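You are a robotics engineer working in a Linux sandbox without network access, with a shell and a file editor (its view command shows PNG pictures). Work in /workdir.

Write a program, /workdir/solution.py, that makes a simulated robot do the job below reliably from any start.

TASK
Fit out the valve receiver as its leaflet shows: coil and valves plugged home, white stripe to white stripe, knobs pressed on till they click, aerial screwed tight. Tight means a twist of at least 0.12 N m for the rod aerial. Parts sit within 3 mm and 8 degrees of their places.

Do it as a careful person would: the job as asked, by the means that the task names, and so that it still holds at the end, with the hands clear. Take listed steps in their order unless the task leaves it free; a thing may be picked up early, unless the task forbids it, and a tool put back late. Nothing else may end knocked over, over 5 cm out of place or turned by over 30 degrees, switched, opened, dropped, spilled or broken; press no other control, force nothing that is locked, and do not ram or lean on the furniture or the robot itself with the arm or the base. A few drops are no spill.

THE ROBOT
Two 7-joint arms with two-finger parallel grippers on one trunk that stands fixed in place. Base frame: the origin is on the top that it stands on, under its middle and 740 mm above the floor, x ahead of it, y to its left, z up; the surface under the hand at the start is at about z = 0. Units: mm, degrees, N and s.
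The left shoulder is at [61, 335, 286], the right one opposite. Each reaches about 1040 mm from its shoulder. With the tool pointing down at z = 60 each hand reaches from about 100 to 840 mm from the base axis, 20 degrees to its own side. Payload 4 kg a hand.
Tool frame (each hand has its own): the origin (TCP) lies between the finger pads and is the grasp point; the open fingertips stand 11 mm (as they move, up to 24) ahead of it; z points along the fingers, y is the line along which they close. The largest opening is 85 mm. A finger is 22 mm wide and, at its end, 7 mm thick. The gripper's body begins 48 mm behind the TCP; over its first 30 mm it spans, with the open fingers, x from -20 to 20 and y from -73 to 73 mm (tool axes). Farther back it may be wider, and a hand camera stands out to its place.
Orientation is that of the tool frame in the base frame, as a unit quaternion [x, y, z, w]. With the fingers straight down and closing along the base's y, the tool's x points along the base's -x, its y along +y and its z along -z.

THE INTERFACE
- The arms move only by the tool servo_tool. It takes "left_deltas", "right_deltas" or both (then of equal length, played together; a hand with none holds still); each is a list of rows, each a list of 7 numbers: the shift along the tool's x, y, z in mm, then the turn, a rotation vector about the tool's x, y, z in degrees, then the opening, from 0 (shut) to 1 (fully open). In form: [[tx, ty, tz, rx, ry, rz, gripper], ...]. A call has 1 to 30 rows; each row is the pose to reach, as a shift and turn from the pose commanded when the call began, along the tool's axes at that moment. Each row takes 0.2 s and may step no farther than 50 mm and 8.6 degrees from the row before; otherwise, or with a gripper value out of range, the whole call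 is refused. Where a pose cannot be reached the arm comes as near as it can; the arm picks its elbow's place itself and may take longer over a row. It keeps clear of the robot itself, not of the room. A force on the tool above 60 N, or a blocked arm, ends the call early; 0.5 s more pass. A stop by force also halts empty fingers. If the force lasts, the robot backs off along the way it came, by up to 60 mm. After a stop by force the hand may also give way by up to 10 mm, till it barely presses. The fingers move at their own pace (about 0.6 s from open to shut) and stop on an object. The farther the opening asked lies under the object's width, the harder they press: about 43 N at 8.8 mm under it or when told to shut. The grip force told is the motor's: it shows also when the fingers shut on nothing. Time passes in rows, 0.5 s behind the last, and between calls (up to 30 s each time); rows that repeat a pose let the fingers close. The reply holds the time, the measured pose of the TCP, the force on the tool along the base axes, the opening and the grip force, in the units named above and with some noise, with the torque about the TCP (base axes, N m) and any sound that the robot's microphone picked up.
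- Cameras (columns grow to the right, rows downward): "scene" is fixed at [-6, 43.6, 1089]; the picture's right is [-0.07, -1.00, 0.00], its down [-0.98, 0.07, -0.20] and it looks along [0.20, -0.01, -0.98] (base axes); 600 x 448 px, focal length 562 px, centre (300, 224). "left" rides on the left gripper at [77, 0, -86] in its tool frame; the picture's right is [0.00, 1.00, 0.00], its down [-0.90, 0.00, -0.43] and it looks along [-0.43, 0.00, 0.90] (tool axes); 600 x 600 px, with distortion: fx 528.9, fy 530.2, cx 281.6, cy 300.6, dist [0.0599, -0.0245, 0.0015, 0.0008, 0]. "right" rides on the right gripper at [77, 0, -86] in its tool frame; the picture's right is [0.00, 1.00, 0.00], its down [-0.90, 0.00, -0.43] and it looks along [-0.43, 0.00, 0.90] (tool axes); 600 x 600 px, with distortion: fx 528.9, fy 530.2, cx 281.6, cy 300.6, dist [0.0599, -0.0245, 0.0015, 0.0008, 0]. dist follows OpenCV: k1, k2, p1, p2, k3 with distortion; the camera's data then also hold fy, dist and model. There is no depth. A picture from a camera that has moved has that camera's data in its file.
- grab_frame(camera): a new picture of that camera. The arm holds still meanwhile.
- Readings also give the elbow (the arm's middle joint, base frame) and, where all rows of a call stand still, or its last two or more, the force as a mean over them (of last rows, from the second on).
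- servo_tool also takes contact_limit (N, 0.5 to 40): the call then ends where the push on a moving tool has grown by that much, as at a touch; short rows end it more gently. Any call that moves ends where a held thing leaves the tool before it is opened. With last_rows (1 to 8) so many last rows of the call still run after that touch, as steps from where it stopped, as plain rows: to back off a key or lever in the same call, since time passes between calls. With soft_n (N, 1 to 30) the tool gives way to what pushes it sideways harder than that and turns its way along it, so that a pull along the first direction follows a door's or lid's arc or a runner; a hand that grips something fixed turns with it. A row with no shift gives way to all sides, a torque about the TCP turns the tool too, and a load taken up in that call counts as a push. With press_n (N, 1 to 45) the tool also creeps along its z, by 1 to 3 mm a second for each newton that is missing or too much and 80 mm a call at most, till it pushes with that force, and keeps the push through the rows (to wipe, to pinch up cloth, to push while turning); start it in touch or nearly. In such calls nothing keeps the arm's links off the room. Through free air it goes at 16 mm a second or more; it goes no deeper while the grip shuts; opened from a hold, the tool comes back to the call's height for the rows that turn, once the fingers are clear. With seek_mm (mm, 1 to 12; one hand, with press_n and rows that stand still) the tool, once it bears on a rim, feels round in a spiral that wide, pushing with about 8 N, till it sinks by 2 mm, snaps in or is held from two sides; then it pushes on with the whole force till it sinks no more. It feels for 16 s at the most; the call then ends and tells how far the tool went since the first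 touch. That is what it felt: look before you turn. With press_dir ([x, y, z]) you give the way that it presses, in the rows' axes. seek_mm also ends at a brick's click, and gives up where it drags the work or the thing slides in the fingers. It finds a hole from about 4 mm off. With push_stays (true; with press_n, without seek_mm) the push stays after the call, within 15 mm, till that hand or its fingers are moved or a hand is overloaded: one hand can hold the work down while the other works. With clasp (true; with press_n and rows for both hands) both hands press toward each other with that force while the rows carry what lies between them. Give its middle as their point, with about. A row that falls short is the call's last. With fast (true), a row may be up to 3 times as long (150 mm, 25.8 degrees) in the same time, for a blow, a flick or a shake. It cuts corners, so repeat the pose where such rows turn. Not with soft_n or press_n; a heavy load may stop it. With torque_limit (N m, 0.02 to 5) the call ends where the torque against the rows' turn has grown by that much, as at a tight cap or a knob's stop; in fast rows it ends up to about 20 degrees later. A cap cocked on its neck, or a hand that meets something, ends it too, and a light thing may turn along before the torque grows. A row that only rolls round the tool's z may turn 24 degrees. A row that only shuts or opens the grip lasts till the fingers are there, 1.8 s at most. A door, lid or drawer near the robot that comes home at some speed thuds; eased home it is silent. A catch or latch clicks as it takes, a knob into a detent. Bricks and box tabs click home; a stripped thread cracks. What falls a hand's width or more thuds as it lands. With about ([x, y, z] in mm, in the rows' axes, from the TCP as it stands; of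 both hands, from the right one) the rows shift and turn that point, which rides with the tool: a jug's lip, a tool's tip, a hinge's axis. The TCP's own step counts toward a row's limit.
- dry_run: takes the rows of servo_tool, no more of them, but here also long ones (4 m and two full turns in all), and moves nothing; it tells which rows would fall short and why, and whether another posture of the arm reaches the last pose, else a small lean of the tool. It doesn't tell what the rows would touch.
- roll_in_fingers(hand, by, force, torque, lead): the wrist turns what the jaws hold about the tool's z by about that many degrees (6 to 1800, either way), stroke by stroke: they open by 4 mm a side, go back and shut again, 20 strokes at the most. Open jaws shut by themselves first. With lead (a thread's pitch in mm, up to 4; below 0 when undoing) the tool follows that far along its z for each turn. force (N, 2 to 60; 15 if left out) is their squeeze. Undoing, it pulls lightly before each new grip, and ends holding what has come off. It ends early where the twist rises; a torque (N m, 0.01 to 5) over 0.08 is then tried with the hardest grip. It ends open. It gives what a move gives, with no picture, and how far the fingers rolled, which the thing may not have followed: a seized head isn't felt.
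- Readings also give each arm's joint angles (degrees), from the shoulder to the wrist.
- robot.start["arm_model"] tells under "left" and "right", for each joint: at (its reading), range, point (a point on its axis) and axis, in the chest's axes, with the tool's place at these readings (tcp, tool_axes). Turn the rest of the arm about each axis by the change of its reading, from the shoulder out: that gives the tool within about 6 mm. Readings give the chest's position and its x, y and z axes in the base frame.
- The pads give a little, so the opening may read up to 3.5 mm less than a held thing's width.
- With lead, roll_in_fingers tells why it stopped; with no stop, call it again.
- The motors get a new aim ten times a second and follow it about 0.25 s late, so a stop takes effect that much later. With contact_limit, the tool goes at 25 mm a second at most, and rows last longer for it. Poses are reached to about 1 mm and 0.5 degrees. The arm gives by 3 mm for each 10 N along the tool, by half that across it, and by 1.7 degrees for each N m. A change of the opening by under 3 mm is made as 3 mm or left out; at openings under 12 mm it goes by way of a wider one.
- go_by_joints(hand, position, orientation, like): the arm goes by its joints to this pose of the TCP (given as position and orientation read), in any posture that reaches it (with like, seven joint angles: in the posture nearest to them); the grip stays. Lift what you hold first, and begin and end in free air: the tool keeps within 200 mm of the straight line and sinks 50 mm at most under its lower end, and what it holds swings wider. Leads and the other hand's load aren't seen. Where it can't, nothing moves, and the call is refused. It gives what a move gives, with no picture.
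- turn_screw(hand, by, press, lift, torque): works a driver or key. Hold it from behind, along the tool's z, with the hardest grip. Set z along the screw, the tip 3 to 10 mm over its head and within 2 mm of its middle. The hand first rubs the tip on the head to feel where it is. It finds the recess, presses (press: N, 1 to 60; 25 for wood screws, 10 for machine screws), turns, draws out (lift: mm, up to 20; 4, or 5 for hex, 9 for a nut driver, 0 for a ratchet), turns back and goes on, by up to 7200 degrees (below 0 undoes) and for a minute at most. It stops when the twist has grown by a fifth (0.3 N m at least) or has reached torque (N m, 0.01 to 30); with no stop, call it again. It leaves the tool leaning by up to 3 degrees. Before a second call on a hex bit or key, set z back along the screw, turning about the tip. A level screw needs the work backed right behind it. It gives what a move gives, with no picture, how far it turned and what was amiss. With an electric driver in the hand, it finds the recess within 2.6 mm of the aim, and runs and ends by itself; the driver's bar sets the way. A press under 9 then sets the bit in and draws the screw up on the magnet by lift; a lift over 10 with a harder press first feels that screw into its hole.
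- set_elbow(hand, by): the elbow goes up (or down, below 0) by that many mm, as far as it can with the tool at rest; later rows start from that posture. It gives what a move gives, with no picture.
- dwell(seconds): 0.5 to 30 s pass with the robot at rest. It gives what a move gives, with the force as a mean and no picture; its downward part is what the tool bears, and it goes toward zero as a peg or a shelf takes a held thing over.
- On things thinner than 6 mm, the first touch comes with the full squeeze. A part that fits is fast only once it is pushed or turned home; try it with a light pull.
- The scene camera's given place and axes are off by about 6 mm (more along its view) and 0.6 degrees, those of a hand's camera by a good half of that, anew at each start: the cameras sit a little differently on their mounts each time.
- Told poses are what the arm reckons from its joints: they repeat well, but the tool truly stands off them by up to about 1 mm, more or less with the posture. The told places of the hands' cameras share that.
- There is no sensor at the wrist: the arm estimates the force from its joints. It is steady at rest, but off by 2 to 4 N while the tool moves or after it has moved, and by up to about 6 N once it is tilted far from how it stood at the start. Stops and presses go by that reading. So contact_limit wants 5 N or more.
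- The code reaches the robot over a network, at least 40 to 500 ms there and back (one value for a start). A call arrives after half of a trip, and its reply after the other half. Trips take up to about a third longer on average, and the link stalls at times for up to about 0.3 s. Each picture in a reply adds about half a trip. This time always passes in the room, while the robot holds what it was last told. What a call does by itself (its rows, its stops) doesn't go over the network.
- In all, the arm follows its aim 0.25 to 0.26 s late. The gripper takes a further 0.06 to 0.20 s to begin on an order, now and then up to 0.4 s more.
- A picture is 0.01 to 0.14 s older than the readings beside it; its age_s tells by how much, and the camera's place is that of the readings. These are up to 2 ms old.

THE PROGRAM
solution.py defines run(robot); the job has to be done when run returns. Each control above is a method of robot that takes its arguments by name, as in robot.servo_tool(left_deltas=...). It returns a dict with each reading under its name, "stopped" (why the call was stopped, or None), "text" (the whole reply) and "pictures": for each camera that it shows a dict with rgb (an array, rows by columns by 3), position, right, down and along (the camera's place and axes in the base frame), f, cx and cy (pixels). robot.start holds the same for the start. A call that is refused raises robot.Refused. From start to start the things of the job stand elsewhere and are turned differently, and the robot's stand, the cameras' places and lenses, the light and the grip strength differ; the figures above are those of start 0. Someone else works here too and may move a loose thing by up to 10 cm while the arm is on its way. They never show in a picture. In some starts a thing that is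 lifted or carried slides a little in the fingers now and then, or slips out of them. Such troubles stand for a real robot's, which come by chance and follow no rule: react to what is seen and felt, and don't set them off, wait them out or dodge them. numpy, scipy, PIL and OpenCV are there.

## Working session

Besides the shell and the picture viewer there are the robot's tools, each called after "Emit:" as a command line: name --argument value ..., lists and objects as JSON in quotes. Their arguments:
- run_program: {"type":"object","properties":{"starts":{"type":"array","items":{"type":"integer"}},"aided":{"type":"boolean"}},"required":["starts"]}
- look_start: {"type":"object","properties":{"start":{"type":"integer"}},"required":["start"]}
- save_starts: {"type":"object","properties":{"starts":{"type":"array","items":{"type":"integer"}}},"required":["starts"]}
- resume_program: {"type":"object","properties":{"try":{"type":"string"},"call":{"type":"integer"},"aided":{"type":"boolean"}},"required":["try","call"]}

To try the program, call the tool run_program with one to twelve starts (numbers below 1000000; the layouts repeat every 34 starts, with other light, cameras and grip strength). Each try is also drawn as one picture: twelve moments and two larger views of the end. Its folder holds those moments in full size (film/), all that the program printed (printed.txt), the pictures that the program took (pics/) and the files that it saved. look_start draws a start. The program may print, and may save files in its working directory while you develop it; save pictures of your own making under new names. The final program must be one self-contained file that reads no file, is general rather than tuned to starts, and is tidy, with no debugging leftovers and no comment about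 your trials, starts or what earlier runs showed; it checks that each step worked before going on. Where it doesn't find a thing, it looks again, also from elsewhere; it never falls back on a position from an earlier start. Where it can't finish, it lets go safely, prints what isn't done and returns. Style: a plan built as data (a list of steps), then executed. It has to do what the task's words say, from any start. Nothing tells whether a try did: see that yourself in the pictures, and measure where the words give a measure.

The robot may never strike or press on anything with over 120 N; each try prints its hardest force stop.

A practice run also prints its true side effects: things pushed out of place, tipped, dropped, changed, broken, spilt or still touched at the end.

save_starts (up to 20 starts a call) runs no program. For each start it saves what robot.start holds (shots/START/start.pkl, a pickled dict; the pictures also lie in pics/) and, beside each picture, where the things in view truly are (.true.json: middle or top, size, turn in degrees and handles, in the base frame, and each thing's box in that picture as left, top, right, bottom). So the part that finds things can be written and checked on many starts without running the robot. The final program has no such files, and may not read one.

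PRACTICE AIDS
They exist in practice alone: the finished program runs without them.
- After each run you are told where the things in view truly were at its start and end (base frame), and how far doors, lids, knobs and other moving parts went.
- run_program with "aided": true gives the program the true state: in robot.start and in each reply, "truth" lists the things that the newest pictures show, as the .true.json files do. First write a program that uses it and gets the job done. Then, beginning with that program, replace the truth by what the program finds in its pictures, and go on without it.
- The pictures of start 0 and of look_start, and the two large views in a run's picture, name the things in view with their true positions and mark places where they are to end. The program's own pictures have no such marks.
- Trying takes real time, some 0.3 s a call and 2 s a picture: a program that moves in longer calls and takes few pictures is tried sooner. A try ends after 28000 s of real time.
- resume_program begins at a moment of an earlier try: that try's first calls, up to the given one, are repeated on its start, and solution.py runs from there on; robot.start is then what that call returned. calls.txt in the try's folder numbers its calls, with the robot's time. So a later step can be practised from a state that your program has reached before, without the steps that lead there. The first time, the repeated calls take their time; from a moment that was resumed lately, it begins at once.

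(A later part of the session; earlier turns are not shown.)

View /workdir/runs/038_start109/film.png

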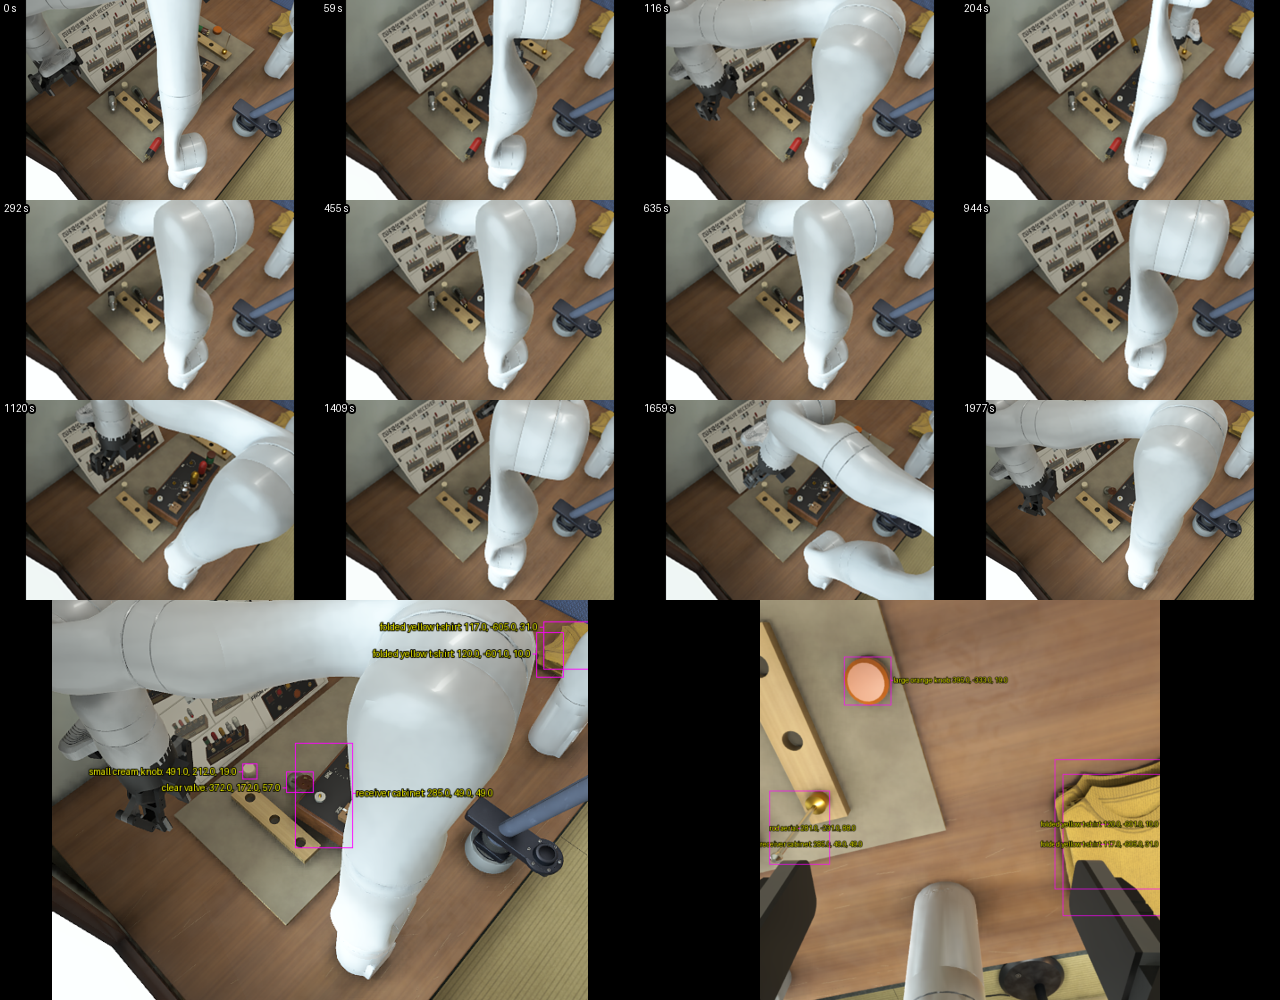

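```bash
cd /workdir && tmp/L 038 109 685 960 150 | sed 's/J \[[^]]*\]//' | grep -v "servo\|go_by" | cut -c1-150 | head -90; tmp/L 038 109 710 722 200 | sed 's/J \[[^]]*\]//'; cat tmp/pics.py
```

```text
 686.8 #320 dry every row is in reach
 686.8 #321 dry every row is in reach
 686.8 #322 dry every row is in reach
 686.8 > look_twice left
 696.4 #324 pic left
 698.0 #326 pic left
 698.0 confirm cream knob True 0.56 [489.7 210.9 10.1] [0 1 100]
 698.0 confirm clear valve True 0.47 [353. 215.1 23.3] [98 -18 12]
 698.0 confirm clear valve True 0.47 [353.1 215. 23.1] [98 -18 13]
 698.0 choose_grasp clear valve left cost 21 w 37/57 at [391.1 204. 46.5] lean 14 on part [-18.3 -3.9 42.]
 706.9 #330 pic left
 706.9 confirm cream knob True 0.60 [489.7 211. 10.1] [0 1 100]
 706.9 confirm clear valve True 0.48 [352.5 215.7 26.1] [98 -19 7]
 706.9 confirm clear valve True 0.48 [352.5 215.7 26.2] [98 -19 7]
 706.9 choose_grasp clear valve left cost 35 w 29/42 at [371.4 204.7 43.8] lean 31 on part [-16.2 -7.2 21.9]
 719.4 TROUBLE the clear valve slipped out of the left hand
 719.4 PRINT Trouble: the clear valve slipped out of the left hand.
 719.4 > recover 
 720.4 > push_home clear valve
 720.4 > pick_up clear valve
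 720.4 > find_again clear valve
 730.5 #340 pic left
 735.2 #343 pic right
 741.3 #345 pic right
 748.9 #348 pic left
 748.9 confirm_cabinet 0.61 [283.7 49.6 87.7 0.3 -0.3 97.2]
 748.9 confirm orange knob True 0.63 [395.8 -334.4 8.8] [-2 2 100]
 748.9 confirm rod aerial True 0.59 [281.5 -231.2 23.7] [1 1 100]
 748.9 confirm cream knob True 0.43 [490.3 211.1 10.3] [-3 2 100]
 748.9 find clear valve False -
 748.9 find clear valve False -
 761.9 #350 pic left
 764.2 #352 pic right
 767.9 #354 pic right
 773.9 #357 pic left
 773.9 confirm_cabinet 0.61 [283.1 49.1 88.1 0.3 -0.2 97.3]
 773.9 confirm orange knob True 0.36 [396. -334.1 9.1] [-2 1 100]
 773.9 confirm rod aerial True 0.51 [281.9 -231.4 23.7] [1 1 100]
 773.9 find clear valve False -
 773.9 find clear valve False -
 788.1 #359 pic left
 791.9 #361 pic right
 798.7 #363 pic right
 806.8 #366 pic left
 806.8 confirm_cabinet 0.60 [283.3 50. 87.7 0.5 -0.4 97.3]
 806.8 confirm orange knob True 0.38 [395.4 -334. 8.6] [-2 1 100]
 806.8 confirm cream knob True 0.46 [490.6 212.5 11.1] [-4 2 100]
 806.8 find clear valve False -
 806.8 find clear valve False -
 806.8 find clear valve True 0.20 [347.5 186.8 79.3] [28 -96 3]
 806.8 > close_in clear valve
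 806.8 choose_grasp clear valve left cost 14 w 29/49 at [358. 178.8 90.5] lean 36 on part [-10.8 7.9 11.]
 829.6 #368 dry every row is in reach
 829.6 #369 dry every row is in reach
 829.6 #370 dry every row is in reach
 829.6 > look_twice left
 833.6 #372 pic left
 835.4 #374 pic left
 835.4 confirm_cabinet 0.68 [283.6 49.5 89.6 0. 0.3 97.]
 835.4 confirm clear valve False 0.18 [347.5 186.8 79.3] [28 -96 3]
 835.4 confirm clear valve False 0.18 [347.5 186.8 79.3] [28 -96 3]
 835.4 find clear valve False 0.18 [347.5 186.8 79.3] [28 -96 3]
 835.4 TROUBLE the clear valve is not where it was
 835.4 PRINT Trouble: the clear valve is not where it was.
 835.4 > recover 
 838.9 > push_home clear valve
 838.9 > pick_up clear valve
 838.9 > find_again clear valve
 846.0 #378 pic left
 849.6 #380 pic right
 855.6 #382 pic right
 863.3 #385 pic left
 863.3 confirm_cabinet 0.63 [283.9 49.6 87.8 0.5 -0.3 97.2]
 863.3 confirm orange knob True 0.61 [395.6 -334.3 9.1] [-1 2 100]
 863.3 confirm rod aerial True 0.58 [281.6 -231.1 23.8] [1 1 100]
 863.3 confirm cream knob True 0.42 [490.7 211. 10.6] [-6 2 100]
 863.3 find clear valve False -
 863.3 find clear valve False -
 876.9 #387 pic left
 879.2 #389 pic right
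 882.9 #391 pic right
 888.8 #394 pic left
 888.8 confirm_cabinet 0.61 [283.4 49.2 88.3 0.4 -0.4 97.2]
 888.8 confirm orange knob True 0.40 [396. -334.3 9.5] [-2 1 100]
 888.8 confirm rod aerial True 0.53 [281.8 -231.5 23.8] [1 1 100]
 888.8 find clear valve False -
 888.8 find clear valve False -
 902.4 #396 pic left
 906.3 #398 pic right
 913.0 #400 pic right
 711.3 #332 servo l [387.5 178.8 94.8]  F [-3.1 1.1 -0.6] w 42.4 0.1 tz -0.22 
 714.5 #333 servo l [371.7 204.8 44.]  F [-2.5 0.5 -0.7] w 42.4 0.1 tz -0.08 {'cl': 8}
 716.2 #334 servo l [371.8 204.8 44.1]  F [-2.5 0.8 -0.4] w 30.0 41.3 tz -0.05 
 717.8 #335 servo l [371.4 204.6 69.]  F [-1.6 2.3 -3.1] w 30.0 41.3 tz -0.19 
 719.4 #336 servo l [371. 204.9 215.2]  F [-2.5 0. -0.4] w 0.0 24.8 tz -0.24 stopped in row 5 (left hand): the held thing left the tool; the commanded pose is now the measured
 719.4 TROUBLE the clear valve slipped out of the left hand
 719.4 PRINT Trouble: the clear valve slipped out of the left hand.
 719.4 > recover 
 720.4 #337 servo l [370.9 205.1 246.7]  F [-2. 1.2 -1.2] w 0.0 24.2 tz -0.17 
 720.4 > push_home clear valve
 720.4 > pick_up clear valve
 720.4 > find_again clear valve
import sys; sys.path.insert(0,'/workdir/dev')
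from rp import *
d=sys.argv[1]; ns=[int(x) for x in sys.argv[2].split(',')]; R=Replay(d); k=0; ims=[]
for i,(n,a,r) in enumerate(R.calls):
    if isinstance(r,str): continue
    for c in r['pictures']:
        if i+1 in ns:
            im=cv2.imread(R.files[k]); cv2.putText(im,f'#{i+1} {c}',(5,20),0,0.7,(0,255,255),2); ims.append(cv2.resize(im,(500,500),interpolation=cv2.INTER_AREA))
        k+=1
mont(ims,min(3,len(ims)),'/workdir/tmp/a.png')
```

```bash
cd /workdir && cat dev/s4_vision.py; sed -n '/^class Part/,$p' dev/s3_things.py
```

```text
# ---------------------------------------------------------------------------------------------
# Vision
# ---------------------------------------------------------------------------------------------

ALL_ROUND = unit([way for way in itertools.product((-1, 0, 1), repeat=3) if any(way)])


class View:
    """A picture with its camera's pose, and with the depth of whatever is known to block the sight."""

    def __init__(self, camera, picture, mount, cast):
        self.camera, self.rgb = camera, picture["rgb"].astype(np.float32)
        self.pose = frame(picture["position"], picture["along"], picture["right"]) @ mount
        self.focal = np.array([picture["f"], picture.get("fy", picture["f"])])
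        self.centre = np.array([picture["cx"], picture["cy"]])
        self.distortion = picture.get("dist", np.zeros(5))
        self.blocked, self.solids, self.walls = np.full(self.rgb.shape[:2], np.inf, np.float32), [], []
        self.tones = self.tones_without(cast)

    def tones_without(self, cast):
        """The picture in the terms of COLOURS, the camera's colour cast taken out."""
        red, green, blue = np.log(cv2.GaussianBlur(self.rgb, (0, 0), 0.8) + 8).transpose(2, 0, 1)
        light = (red + green + blue) / 3
        small = cv2.resize(light, None, fx=0.125, fy=0.125, interpolation=cv2.INTER_AREA)
        around = cv2.medianBlur((small * 45).astype(np.uint8), 23).astype(np.float32) / 45
        tones = np.dstack([red - green, green - blue, light - cv2.resize(around, light.shape[::-1])]) - cast
        burnt_out = self.rgb.min(2) > 235
        tones[burnt_out] = tones[burnt_out] * (0, 0, 1) + BURNT_OUT
        return tones

    def at(self, place):
        view = copy.copy(self)
        view.pose = place
        return view

    def remounted(self, mount):
        """The same view with its camera's place corrected, and its blind spots drawn anew."""
        view = self.at(self.pose @ mount)
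        view.blocked, view.solids = np.full_like(self.blocked, np.inf), []
        return view.behind(self.solids)

    def behind(self, solids, walls=()):
        """The same view, with small solids and large walls hiding what lies behind them."""
        view = copy.copy(self)
        view.blocked, view.solids = self.blocked.copy(), self.solids + solids
        view.walls = self.walls + moved(walls, inverse(self.pose))
        for solid in moved(solids, inverse(self.pose)):
            points = (solid.grid(80.0)[:, None] + (solid.radius + 1) * ALL_ROUND).reshape(-1, 3)
            points = points[points[:, 2] > 15]
            if len(points) > 2:
                hull = cv2.convexHull(self.pixels(points).astype(np.int32))
                covered = cv2.fillConvexPoly(np.zeros(view.blocked.shape, np.uint8), hull, 1) > 0
                view.blocked[covered] = np.minimum(view.blocked[covered], points[:, 2].min())
        return view

    def pixels(self, local):
        k1, k2, p1, p2, k3 = self.distortion
        flat = local[..., :2] / np.maximum(local[..., 2:], 1.0)
        x, y = np.clip(flat[..., 0], -1, 1), np.clip(flat[..., 1], -1, 1)
        r2 = x * x + y * y
        bend = np.stack([2 * p1 * x * y + p2 * (r2 + 2 * x * x), 2 * p2 * x * y + p1 * (r2 + 2 * y * y)], -1)
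        return (flat * (1 + r2 * (k1 + r2 * (k2 + r2 * k3)))[..., None] + bend) * self.focal + self.centre

    def sees(self, points):
        """The pixels of the points, and which of them are in sight."""
        local = apply(inverse(self.pose), points)
        pixels = self.pixels(local)
        inner = np.clip(pixels, 3, np.array(self.rgb.shape[1::-1]) - 4)
        column, row = np.moveaxis(inner.astype(int), -1, 0)
        seen = (inner == pixels).all(-1) & (local[..., 2] > 15) & (local[..., 2] < self.blocked[row, column])
        for wall in self.walls:
            seen &= ~wall.hides(local)
        return pixels, seen


def sample(image, pixels):
    grid = pixels.reshape(len(pixels), -1, 2).astype(np.float32)
    values = cv2.remap(image, grid, None, cv2.INTER_LINEAR, borderMode=cv2.BORDER_REPLICATE)
    return values.reshape(*pixels.shape[:-1], 3)


def resemblance(tones, colour):
    middle, spread = np.array(COLOURS[colour], np.float32)
    return np.exp(-0.5 * (((tones - middle) / spread) ** 2).sum(-1))


def edge_field(layers):
    """The squared slope of a picture as complex numbers, which tell an edge's direction but not its sense."""
    down, right = np.gradient(np.atleast_3d(layers), axis=(0, 1))
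    return ((down + 1j * right) ** 2).sum(-1)


def search(patches, views, height, yaws, cell, count, area=None):
    """The level poses at which a pattern of patches best matches the views, laid flat at a height."""
    y, x = np.meshgrid(np.arange(-760, 700, cell), np.arange(-80, 820, cell))
    plane = np.dstack([x, y, np.full(x.shape, height)])
    maps, looks = dict.fromkeys((colour for colour, *_ in patches), 0), 0
    for view in views:
        pixels, seen = view.sees(plane)
        tones, looks = sample(view.tones, pixels), looks + seen
        for colour in maps:
            if colour == "edge":
                edges = edge_field(tones)
                maps[colour] = maps[colour] + seen * edges / (np.abs(edges) + 0.004)
            else:
                maps[colour] = maps[colour] + seen * resemblance(tones, colour)
    maps = {colour: (values / np.maximum(looks, 1)).astype(np.complex64) for colour, values in maps.items()}
    half = math.ceil(max(np.linalg.norm(np.vstack(inner), axis=1).max() for _, _, inner, _ in patches) / cell) + 2
    best, best_yaw = np.full(x.shape, -9, np.float32), np.zeros(x.shape)
    for yaw in yaws:
        kernels = dict.fromkeys(maps, 0)
        for colour, weight, inner, without in patches:
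            mask = np.zeros((2 * half + 1,) * 2, np.uint8)
            for corners, value in [(corners, 255) for corners in inner] + [(corners, 0) for corners in without]:
                cells = (corners @ turn(z=yaw)[:2, :2].T / cell + half)[:, ::-1]
                cv2.fillPoly(mask, [np.round(cells * 16).astype(np.int32)], value, cv2.LINE_AA, 4)
            kernel = edge_field(cv2.GaussianBlur(mask / 255, (0, 0), 0.7)) if colour == "edge" else mask / 255
            kernels[colour] = kernels[colour] + weight * kernel / np.abs(kernel).sum()
        score = sum(cv2.filter2D(side(maps[colour]), -1, side(kernel), borderType=cv2.BORDER_CONSTANT)
                    for colour, kernel in kernels.items() for side in (np.real, np.imag) if side(kernel).any())
        best_yaw[score > best], best = yaw, np.maximum(score, best)
    if area:
        best[area.distance(plane) > 0] = -9
    found = []
    while len(found) < count and best.max() > 0.15:
        peak = np.unravel_index(best.argmax(), best.shape)
        found.append(shift(x[peak], y[peak], height) @ turn(z=best_yaw[peak]))
        best[np.hypot(x - x[peak], y - y[peak]) < 16] = -9
    return found


def edges_near(view, pixels, normals, reach):
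    """Along each normal: where the picture has edges, and how clear they are."""
    steps = np.arange(-reach - 2.0, reach + 3)
    beside = np.array([-1.5, 0, 1.5])[:, None] * (normals[:, ::-1] * (1, -1))[:, None, None]
    line = sample(view.rgb, pixels[:, None, None] + steps[:, None, None] * normals[:, None, None] + beside).mean(2)
    slope = np.linalg.norm(line[:, 2:] - line[:, :-2], axis=2)
    before, here, after = slope[:, :-2], slope[:, 1:-1], slope[:, 2:]
    peak = (here >= before) & (here > after)
    places = steps[2:-2] + peak * 0.5 * (before - after) / np.minimum(before - 2 * here + after, -1e-6)
    contrast = (here / (line[:, 2:-2].mean(2) + 40)) ** 2
    return places, peak * contrast / (contrast + 0.12 ** 2)


@dataclass
class Fit:
    pose: np.ndarray
    support: float  # the share of the outline in sight that lies on edges of the pictures
    views: list  # the views, their cameras corrected
    mounts: dict  # the correction of each camera


def best_of(fits):
    return max(fits, key=lambda found: found.support, default=Fit(None, 0.0, [], {}))


def fit(shape, start, views, slack, loose=(0.0, 0.0), blurs=(3.0, 1.5, 0.7, 0.35)):
    """Move a shape till its outline lies on the edges in the views.

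    slack tells how far it may shift and turn about its own axes, loose how far the cameras may.
    """
    cameras = sorted({view.camera for view in views}) if loose[0] else []
    spread = np.r_[slack, np.tile(np.repeat(loose, 3), len(cameras))] + 1e-4
    change, hits = np.zeros(len(spread)), np.zeros(1)

    def shape_pose(x):
        return start @ shift(z=shape.middle) @ nudge(x) @ shift(z=-shape.middle)

    def mount(camera, x):
        return nudge(x[6 + 6 * cameras.index(camera):]) if cameras else np.eye(4)

    def pixels_of(view, points, x):
        return view.pixels(apply(inverse(view.pose @ mount(view.camera, x)) @ shape_pose(x), points))

    for blur in blurs:
        groups = []
        for view in views:
            local = view.at(inverse(shape_pose(change)) @ view.pose @ mount(view.camera, change))
            points, directions = shape.edges(local.pose[:3, 3])
            pixels, seen = local.sees(points)
            if seen.sum() < 12:
                continue
            points, pixels = points[seen], pixels[seen]
            normals = unit(pixels_of(view, points + 0.2 * directions[seen], change) - pixels)[:, ::-1] * (1, -1)
            width = max(0.9, blur * view.focal[0] / np.median(np.linalg.norm(points - local.pose[:3, 3], axis=1)))
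            slopes = np.column_stack([((pixels_of(view, points, change + 0.05 * step) - pixels) * normals).sum(1)
                                      for step in np.eye(len(change))]) / 0.05
            groups.append((slopes, width, *edges_near(view, pixels, normals, int(2.5 * width) + 1)))
        if not groups:
            return Fit(start, 0.0, views, {})
        origin = change.copy()
        for _ in range(15):
            matrix, pull, hits = np.diag(spread ** -2), -change / spread ** 2, []
            for slopes, width, places, clarity in groups:
                offsets = places - (slopes @ (change - origin))[:, None]
                weights = clarity * np.exp(-0.5 * (offsets / width) ** 2)
                trust = 1 / (weights.sum(1) + 0.3) / (2 * width) ** 2
                matrix += slopes.T @ (slopes * (trust * weights.sum(1))[:, None])
                pull += slopes.T @ (trust * (weights * offsets).sum(1))
                hits.append(weights.max(1))
            change = change + np.linalg.solve(matrix, pull)
        hits = np.concatenate(hits)
    return Fit(shape_pose(change), hits.sum() / (len(hits) + 15),
               [view.at(view.pose @ mount(view.camera, change)) for view in views],
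               {camera: mount(camera, change) for camera in cameras})


def colour_match(part, place, views):
    """How well a part at this pose shows its colours, from 0 to 1."""
    scores, weights = [], []
    for low, high, colour in part.bands:
        rings = [np.c_[circle(0, 0, 0.6 * part.radius(z)), np.full(24, z)] for z in np.linspace(low + 3, high - 3, 8)]
        points, values = np.vstack(rings), []
        for view in views:
            local = view.at(inverse(place) @ view.pose)
            pixels, seen = local.sees(points)
            if high == part.bands[-1][1] or abs(unit(local.pose[:3, 3])[2]) < 0.7:
                values += list(resemblance(sample(view.tones, pixels), colour)[seen])
        if len(values) > 40:
            scores.append(np.log(np.mean(values) + 1e-6))
            weights.append(min(high - low, 24))
    return math.exp(np.average(scores, weights=weights)) if scores else 0.0


def right_way_round(part, place, views):
    """The part's pose; a knob's is turned over where the views show the bore in its other face."""
    votes = 0
    for view in views if part.kind == "knob" else ():
        local = view.at(inverse(place) @ view.pose)
        over = unit(local.pose[:3, 3] - part.middle * UP)[2]
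        face = np.array([np.c_[circle(0, 0, r), np.full(24, part.length * (over > 0))] for r in (1, 2.5, 4, 8, 9)])
        pixels, seen = local.sees(face)
        if abs(over) > 0.5 and seen[:3].all():
            light = sample(view.rgb, pixels).mean(-1)
            bore = np.percentile(light[:3], 8) < 0.7 * np.median(light[3:])
            votes += 1 if bore == (over > 0) else -1
    return part.turned_over(place) if votes > 0 else place


def stripe_azimuth(place, views):
    """Where the white stripe stands on a valve's foot, in degrees about its axis, or None.

    The views show the valve spun about its axis, so gloss and shade are what they have in common.
    """
    ring, steps = circle(0, 0, 14.9, 360), np.arange(360)
    points = np.dstack([np.tile(ring[:, None], (1, 8, 1)), np.tile(np.linspace(5, 19, 8), (360, 1))])
    lights, sights = [], []
    for view in views:
        local = view.at(inverse(place) @ view.pose)
        pixels, seen = local.sees(points)
        towards = round(math.degrees(math.atan2(local.pose[1, 3], local.pose[0, 3])))
        facing = np.clip((unit(local.pose[:2, 3] - ring) * unit(ring)).sum(1) - 0.35, 0, None) * seen.mean(1)
        lights.append(np.roll(np.log(np.median(sample(view.rgb, pixels).min(2), 1) + 15), -towards))
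        sights.append((towards, facing))
    total, weights = np.zeros(360), np.full(360, 0.05)
    for light, (towards, facing) in zip(lights - np.median(lights, 0), sights):
        on, beside = ([light[(steps - towards + way * off) % 360] for way in (-1, 1)] for off in (4, 12))
        total, weights = total + facing * (np.min(on, 0) - np.max(beside, 0)), weights + facing
    score = total / weights
    best = int(score.argmax())
    off = wrap(steps - best)
    if score[best] < max(0.15, 1.5 * score[np.abs(off) > 20].max()):
        return None
    return best + off[(np.abs(off) < 8) & (score > score[best] / 2)].mean()
class Part:
    """A part to be fitted: a solid of revolution about z, its foot at 0 and its white stripe towards -y."""

    name: str
    kind: str
    profile: tuple  # height, radius and whether the corner there shows as a line
    bands: tuple  # from, to and colour
    seat: tuple  # where its foot ends up, in the cabinet's frame
    crown: float  # how far down the fingertips reach when it is held from above
    waist: float  # the height at which it is held from the side and leaves its crown free
    keyed: bool = False

    @property
    def length(self):
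        return self.profile[-1][0]

    @property
    def middle(self):
        return self.length / 2

    def turned_over(self, place):
        return place @ shift(z=self.length) @ turn(x=180)

    def radius(self, heights):
        heights_known, radii, _ = np.array(self.profile, float).T
        return np.interp(heights, heights_known + 1e-6 * np.arange(len(radii)), radii, left=0, right=0)

    def width(self, low, high):
        return 2 * self.radius(np.linspace(low, high, 40)).max()

    def solids(self):
        cuts = np.linspace(0, self.length, math.ceil(self.length / 26) + 1)
        solids = [box((-9, -9, -12), (9, 9, 4), 4)] if self.kind == "valve" else []
        for low, high in zip(cuts, cuts[1:]):
            radius = self.width(low + 0.1, high - 0.1) / 2
            solids.append(box((-radius, -radius, low - 2 * (low > 0)), (radius, radius, high), min(radius, 10)))
        return solids

    def balls(self):
        """Points on the part's surface."""
        heights = np.linspace(0.01, self.length - 0.01, 12)
        rings = [np.c_[circle(0, 0, self.radius(z), 12), np.full(12, z), np.zeros(12)] for z in heights]
        return np.vstack(rings + ([[(x, y, -10, r) for x, y, r in PINS]] if self.kind == "valve" else []))

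    def patches(self, upright):
        """Its colours from above, as it stands on its foot or lies along x."""
        def shape(low, high, grown):
            if upright:
                return circle(0, 0, self.width(low, high) / 2 + grown)
            heights = np.linspace(low + 0.1, high - 0.1, 16)
            side = np.c_[np.linspace(low - grown, high + grown, 16) - self.middle, self.radius(heights) + grown]
            return np.vstack([side, side[::-1] * (1, -1)])

        bands = self.bands[-1:] if upright else self.bands[:2]
        return ([(colour, 1 / len(bands), [shape(low, high, -2)], []) for low, high, colour in bands]
                + [(bands[0][2], -0.5, [shape(*bands[0][:2], 12)], [shape(*bands[0][:2], 4)]),
                   ("edge", 1.0, [shape(0, self.length, 0)], [])])

    def edges(self, eye):
        """Points and directions of the outline and the creases that show from the eye."""
        heights, radii, creased = np.array(self.profile, float).T
        far, towards = math.hypot(*eye[:2]), math.degrees(math.atan2(eye[1], eye[0]))
        outwards, upwards = (unit(np.c_[np.diff(heights), np.diff(radii)]) * (1, -1)).T
        pieces = []
        for k, (z, r) in enumerate(zip(heights[:-1], radii[:-1])):
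            grazing = (r - upwards[k] * (eye[2] - z) / outwards[k]) / far if outwards[k] > 0.2 else 2
            if abs(grazing) < 1:
                for side in (-1, 1):
                    out = heading(towards + side * math.degrees(math.acos(grazing)))
                    pieces.append(dotted(r * out + z * UP, radii[k + 1] * out + heights[k + 1] * UP, 2))
            if k and r > 0:
                out = np.c_[circle(0, 0, 1, round(3 * r)), np.zeros(round(3 * r))]
                below, above = (outwards[j] * (out @ eye - r) + upwards[j] * (eye[2] - z) > 0 for j in (k - 1, k))
                out = out[below | above if creased[k] else below != above]
                pieces.append((r * out + z * UP, np.cross(UP, out)))
        if self.keyed:
            for (x, y, r), side in itertools.product(PINS, (-1, 1)):
                at = (x, y, 0) + side * r * unit(np.cross(UP, eye - (x, y, 0)))
                pieces.append(dotted(at - 8 * UP, at - UP, 1.5))
            if -eye[1] > 0.45 * far + 15:
                pieces += [dotted((x, -15, 4), (x, -15, 21), 1) for x in (-2, 2)]
        points, directions = joined(pieces)
        rays = points[:, None] + unit(eye - points)[:, None] * np.geomspace(1.5, 70, 12)[:, None]
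        free = (np.hypot(rays[..., 0], rays[..., 1]) >= self.radius(rays[..., 2]) - 0.25).all(1)
        return points[free], directions[free]


def valve(name, socket, body, bands, crown):
    foot = ((0, 0, 0), (0, 13.8, 1), (0.8, 14.5, 0), (23.5, 14.5, 1))
    return Part(name, "valve", foot + body, bands, (*SOCKETS[socket], 0), crown, 11)


def knob(name, shaft, radius, top, colour):
    profile = ((0, 0, 0), (0, radius, 1), (16, radius, 1), (20, top, 1), (20, 0, 0))
    return Part(name, "knob", profile, ((0, 20, colour),), (*SHAFTS[shaft], -12), 3, 10)


TUBE = ((27, 15, 0), (70, 15, 0), (80, 10, 0), (84, 0, 0))
COIL = valve("green coil", 0, ((23.5, 15.2, 0), (28, 15.2, 1), (28.1, 16, 0), (61.4, 16, 0), (61.5, 15.2, 1),
                               (69, 15.2, 0), (69, 18, 1), (73, 18, 1), (73, 0, 0)),
             ((0, 28, "brown"), (28, 61.5, "green"), (61.5, 73, "brown")), 27)
RED = valve("red valve", 1, TUBE, ((0, 24, "black"), (24, 80, "red")), 36)
GOLD = valve("gold valve", 2, TUBE, ((0, 24, "black"), (24, 80, "gold")), 36)
SILVER = valve("silver valve", 3, ((38, 17.5, 0), (54, 18, 0), (64, 15.5, 0), (74, 11, 0), (88, 11, 0), (92, 8, 0),
                                   (94, 0, 0)), ((0, 24, "black"), (24, 90, "silver")), 31)
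CLEAR = valve("clear valve", 4, ((72, 21, 0), (94, 15, 0), (102, 0, 0)), ((0, 24, "brown"), (24, 96, "glass")), 58)
CREAM_KNOB = knob("cream knob", 0, 14, 12, "cream")
ORANGE_KNOB = knob("orange knob", 1, 23, 19, "orange")
AERIAL = Part("rod aerial", "aerial",
              ((0, 0, 0), (0, 11.7, 0), (16, 11.7, 1), (22, 2.7, 1), (116, 2.7, 0), (119, 4.9, 0), (122, 4.9, 0),
               (125, 1.5, 0), (125, 0, 0)), ((0, 21, "gold"),), (*STUD, -9), 76, 45)
PARTS = [COIL, RED, GOLD, SILVER, CLEAR, CREAM_KNOB, ORANGE_KNOB, AERIAL]
```

```bash
cd /workdir && python tmp/pics.py runs/038_start109 330,340,348,366,372,374; cat dev/s7_grasp.py
```

```text
# ---------------------------------------------------------------------------------------------
# Choosing where and how to hold
# ---------------------------------------------------------------------------------------------

APPROACH = 60.0
SHOVE_GAP = 7.0  # between a part's end and the fingers that come down beside it
SHOVE_LEANS = [(0, 0)] + [lean for angle in (14, -14, 28, -28) for lean in ((angle, 0), (0, angle))]
STAGE = np.array([350.0, 0.0, 275.0])  # where the hands meet


@dataclass
class Grasp:
    hand: Hand
    tool: np.ndarray
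    width: float
    opening: float
    cost: float
    shove: np.ndarray = None  # where set, the shut fingertips only make this move against the part
    rolls: bool = False  # whether they then press on its back, and not against its end

    def above(self):
        """Where the straight approach along the fingers begins."""
        return self.tool @ shift(z=-APPROACH)

    def hover(self):
        return shift(z=max(30.0, CRUISE + 25 - self.above()[2, 3])) @ self.above()

    def stops(self):
        return [self.hover(), self.above(), self.tool]

    def way(self):
        """Poses that the hand passes as it comes down and as it lifts the part."""
        return ([between(self.tool, self.above(), share) for share in (0.15, 0.3, 0.6, 1)]
                + [between(self.above(), self.hover(), share) for share in (0.25, 0.5, 1)]
                + [shift(z=rise) @ self.tool for rise in (12, 25, 50, 100)])


def grip_pose(height, azimuth, pitch, depth, width):
    """The tool's pose on a part: from above at pitch 0, from the side at 90, the tips so deep past its axis."""
    return shift(z=height) @ turn(z=azimuth) @ turn(y=180 + pitch) @ shift(z=depth - fingertip(width))


def crown_grip(part, azimuth, pitch=0.0):
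    width = part.width(part.crown, part.crown + 37)
    return grip_pose(part.crown + 8, azimuth, pitch, 8, width), width


def side_grip(part, height, roll, lean, side, depth):
    width = part.width(height - 11, height + 11)
    return grip_pose(height, roll + 180 * side, (90 + lean) * (1 - 2 * side), depth, width), width


def grips_on(part, place, anywhere):
    """Ways to hold a resting part: their awkwardness, the tool's pose and the width between the pads."""
    if not lying(place):
        place = place if upright(place) else part.turned_over(place)
        for azimuth, pitch, rise in itertools.product(range(0, 360, 15), (0, 8, -8, 16, -16, 24, -24), (0, 3, 6)):
            grip, width = crown_grip(part, azimuth, pitch)
            yield abs(pitch) / 2 + 2 * rise, place @ shift(z=rise) @ grip, width
        return
    place = frame(place[:3, 3], place[:3, 2], UP)
    heights = np.arange(6, part.length - 12, 12) if anywhere else part.waist + np.array([0, -4, 3])
    for height, roll, lean, side, depth in itertools.product(heights, (0, 12, -12, 24, -24, 36, -36),
                                                             (0, 12, -12, 24, -24, 36, -36), (0, 1), (10, 7, 4)):
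        grip, width = side_grip(part, height, roll, lean, side, depth)
        off = abs(height - part.middle) / 10 if anywhere else abs(height - part.waist) / 3
        yield off + (abs(roll) + abs(lean)) / 6 + (10 - depth) / 2 + (1 - side), place @ grip, width


def crowding(gap, wanted):
    """The cost of having less room than is wanted; without end where there is none."""
    return np.where(gap > 0.7, 30 * np.clip(1 - gap / wanted, 0, 1) ** 2, np.inf)


def detour(hand, tool, before):
    """Prefers the nearer arm, and a grasp like the one that a hand is already set for."""
    reach = (np.linalg.norm(tool[:3, 3] - hand.arm.shoulder) / 170) ** 2
    if before is None:
        return reach
    return reach + (min(8.0, sum(apart(before.tool, tool)) / 8) if hand is before.hand else 14.0)


def first_feasible(grasps, things, failed):
    """The least awkward of the grasps that has not failed yet and that its arm can make, or None."""
    best = None
    for grasp in grasps:
        grasp.cost += 4 * sum(other.hand is grasp.hand for other in failed)
    for grasp in sorted(grasps, key=lambda grasp: grasp.cost)[:600]:
        if best and grasp.cost > best.cost:
            break
        if any(other.hand is grasp.hand and max(apart(other.tool, grasp.tool)) < 13 for other in failed):
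            continue
        grasp.cost += crowding(clearance(placed(hand_balls(round(grasp.opening)), grasp.way()), things, 10).min(), 8.0)
        if grasp.cost < (best.cost if best else np.inf) and grasp.hand.can_pass(grasp.stops()):
            best = grasp
    return best


def things_around(part, hand):
    return hand.scene.obstacles(part) + MAST + hand.arm.base() + hand.other.arm.base()


def best_grasp(part, place, hands, anywhere, failed, before):
    """The best grasp on a loose part that one of the hands can make with room to spare, or None."""
    floor, things = TABLE + moved(BOARD_SOLIDS[:1], hands[0].scene.board), things_around(part, hands[0])
    grips, grasps = list(grips_on(part, place, anywhere)), []
    for width in {grip[2] for grip in grips}:
        costs, tools, _ = map(np.array, zip(*(grip for grip in grips if grip[2] == width)))
        costs = costs + crowding(clearance(placed(hand_balls(round(width)), tools), floor, 4), 3.0)
        costs = costs + crowding(clearance(placed(balls(PALM), tools), moved(part.solids, place), 6), 5.0)
        tools, costs = tools[costs < np.inf], costs[costs < np.inf]
        for spare in (20, 13, 8) if len(tools) else ():
            body = placed(hand_balls(round(width + spare)), tools)
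            totals = (costs + 60 / spare + crowding(clearance(body, things, 10), 8.0)
                      + crowding(clearance(body, floor, 4), 2.0))
            grasps += [Grasp(hand, tool, width, width + spare, total + detour(hand, tool, before))
                       for hand in hands for tool, total, near in zip(tools, totals, hand.arm.reaches(tools))
                       if near and total < np.inf]
    return first_feasible(grasps, things, failed)


def freeing_move(part, place, way, hands, things):
    """How far a lying part should go along a direction to give the fingers room, and the room that it gives."""
    distances = np.arange(0, 91, 6.0)
    places = np.array([pose(distance * way) @ place for distance in distances])
    gaps = clearance(placed(part.balls, places), things, 10)
    free = np.minimum.accumulate(gaps) > min(gaps[0], 0) - 1.5
    grips, widths = zip(*(side_grip(part, part.waist, roll, lean, side, 10)
                          for roll, lean, side in itertools.product((0, 12, -12), (0, 24, -24), (0, 1))))
    tools = places[free, None] @ np.array(grips)
    rooms = clearance(placed(hand_balls(round(widths[0] + 13)), tools), things, 12)
    rooms = np.where(np.any([hand.arm.reaches(tools) for hand in hands], 0), rooms, -30).max(1)
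    best = np.argmax(rooms - distances[free] / 20)
    return distances[best] * (rooms[best] > rooms[0] + 2), rooms[best]


def shoves_on(part, place, way, distance, half):
    """Ways to move a lying part with fingertips that are twice half long: awkwardness, their place and their move."""
    along = way @ place[:3, 2]
    if abs(along) > 0.5:
        rows = placed(part.balls, place)
        end = apply(place, part.length * (along < 0) * UP)
        tips = end + way * ((rows[:, :3] @ way).min() - end @ way - half - SHOVE_GAP)
        yield distance / 10, np.r_[tips[:2], max(end[2] - 5, rows[:, 2].min() + 4)], distance + SHOVE_GAP
        return
    for height, ahead in itertools.product(range(12, round(part.length) - 18, 10), (-3, 3)):
        top, rolled = apply(place, (part.width(height - 8, height + 8) / 2, 0, height)), min(half - ahead, distance)
        yield 4 * distance / rolled + abs(height - part.middle) / 5, top + ahead * way, 2 * rolled


def best_shove(part, place, hands, failed, before):
    """The best way to move a lying part that is hemmed in out into the open, or None."""
    things, place, grasps = things_around(part, hands[0]), frame(place[:3, 3], place[:3, 2], UP), []
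    for axis, sense in itertools.product((1, 2), (1, -1)):
        way = sense * unit(place[:3, axis] * (1, 1, 0))
        distance, room = freeing_move(part, place, way, hands, things)
        for yaw, lean in itertools.product(range(0, 360, 90), SHOVE_LEANS if distance else ()):
            for cost, tips, move in shoves_on(part, place, way, distance, 7 if yaw % 180 else 11):
                tool = frame(tips, -UP, way) @ turn(z=yaw) @ turn(*lean) @ shift(z=-fingertip(0))
                passed = [pose(share * move * way) @ tool for share in (0, 0.5, 1)]
                gap = clearance(placed(hand_balls(0), passed), things, 6).min()
                cost += 0.7 * (12 - room) + math.hypot(*lean) / 4.5 + crowding(gap, 5.0)
                grasps += [Grasp(hand, tool, 0, 0, cost + detour(hand, tool, before), move * way, axis == 1)
                           for hand in hands if cost < np.inf and hand.arm.reaches(np.array(passed)).all()]
    return first_feasible(grasps, things, failed)


def meetings(giver):
    """Poses of the giver at which the two hands would stand in a V, the held part's crown towards the taker."""
    fingers, crown = inverse(giver.hold)[:3, 2], -UP
    down = fingers + crown if lying(giver.hold) else inverse(giver.hold)[:3, :3] @ (-1, giver.sign, 0)
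    part_v = frame(giver.held_at() * UP, fingers - crown, down)
    for swing, lean in sorted(itertools.product((0, 15, -15), repeat=2), key=lambda pair: np.abs(pair).sum()):
        stage_v = frame(STAGE, (0, -giver.sign, 0), -UP) @ turn(x=swing) @ turn(y=lean)
        yield stage_v @ inverse(part_v) @ inverse(giver.hold)


def taking(giver, giver_pose, facing=(1, 0, 0)):
    """The best grasp on the crown of the part that the giver holds at this pose, or None."""
    taker, part, place = giver.other, giver.part, giver_pose @ giver.hold
    hand, solids = moved(finger_solids(giver.width) + PALM, giver_pose), giver.scene.solids() + MAST
    grasps = []
    for azimuth in range(0, 360, 15):
        grip, width = crown_grip(part, azimuth)
        grasp = Grasp(taker, place @ grip, width, width + 24, 0)
        way = [grasp.tool @ shift(z=-back) for back in (0, 15, 30, 60)]
        gap = min(clearance(placed(hand_balls(round(opening)), way), hand + solids, 20).min()
                  for opening in (width, grasp.opening))
        grasp.cost = crowding(gap, 15.0) + angle_between(grasp.tool[:3, 0], facing) / 10
        grasps.append(grasp)
    return next((grasp for grasp in sorted(grasps, key=lambda grasp: grasp.cost) if grasp.cost < np.inf
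                 and taker.posture([grasp.tool @ shift(z=-part.length - 15), grasp.tool], solids) is not None), None)


def roomiest(hand, tools, opening, part, height):
    """The tool's pose at a part's place that has the most room and that the arm reaches from so high above."""
    scene = hand.scene
    others = scene.part_solids(part) + moved(LEAFLET_SOLIDS, scene.leaflet) + MAST + hand.arm.base()

    def awkwardness(tool):
        way = [shift(z=rise) @ tool for rise in (0, 15, 30, 60, 90)]
        gap = clearance(placed(hand_balls(round(opening)), way), others, 15).min()
        return 30 * (1 - gap / 15) + angle_between(tool[:3, 0], heading(hand.arm.outward(tool[:3, 3]))) / 40

    for tool in sorted(tools, key=awkwardness):
        if hand.posture([shift(z=height) @ tool, tool], hand.beyond_own_arm()) is not None:
            return tool
    raise Trouble(f"the {hand.side} arm does not reach the place of the {part.name}")


def upright_over(hand, part, height, opening):
    """The tool's pose on the axis of a part in its place, the fingertips at a height on it."""
    tips = hand.scene.seat(part) @ shift(z=height + fingertip(opening))
    return roomiest(hand, [tips @ turn(z=yaw) @ turn(y=180) for yaw in range(0, 360, 15)], opening + 12, part, 50)


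def spot_for(hand):
    """The tool's pose for laying the held part on a free spot of the board, or standing it if held lengthwise."""
    part, scene, choices = hand.part, hand.scene, []
    back = -inverse(hand.hold)[:3, 2]
    rest = inverse(frame((0, 0, 0), back * (1, 1, 0), UP)) if lying(hand.hold) else turn(x=180 * (back[2] < 0))
    rest = shift(*-apply(rest, part.middle * UP)[:2]) @ rest
    rest = shift(z=BOARD_TOP - (placed(part.balls, rest) @ (0, 0, 1, -1)).min()) @ rest
    body = np.vstack([hand.body()[::3], hand_balls(round(hand.width + 20))[::3],
                      placed(balls([box((-38, -38, 5), (38, 38, 20), 7)]), hand.hold)])
    things = scene.obstacles() + MAST + hand.arm.base() + hand.other.solids()
    for x, y in itertools.product(range(-125, 126, 25), range(-330, 331, 30)):
        tools = np.array([scene.board @ shift(x, y) @ turn(z=yaw) @ rest @ inverse(hand.hold)
                          for yaw in range(0, 360, 45)])
        gaps = clearance(placed(body, tools), things, 30)
        choices += [(abs(x) / 40 + abs(y) / 30 - gap, tool) for gap, tool in zip(gaps, tools)
                    if gap > 3 and hand.arm.reaches(tool)]
    for _, tool in sorted(choices, key=lambda choice: choice[0]):
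        if hand.posture([hand.raised(tool), tool], hand.beyond_own_arm()) is not None:
            return tool
    raise Trouble(f"there is no free spot for the {part.name}")
```

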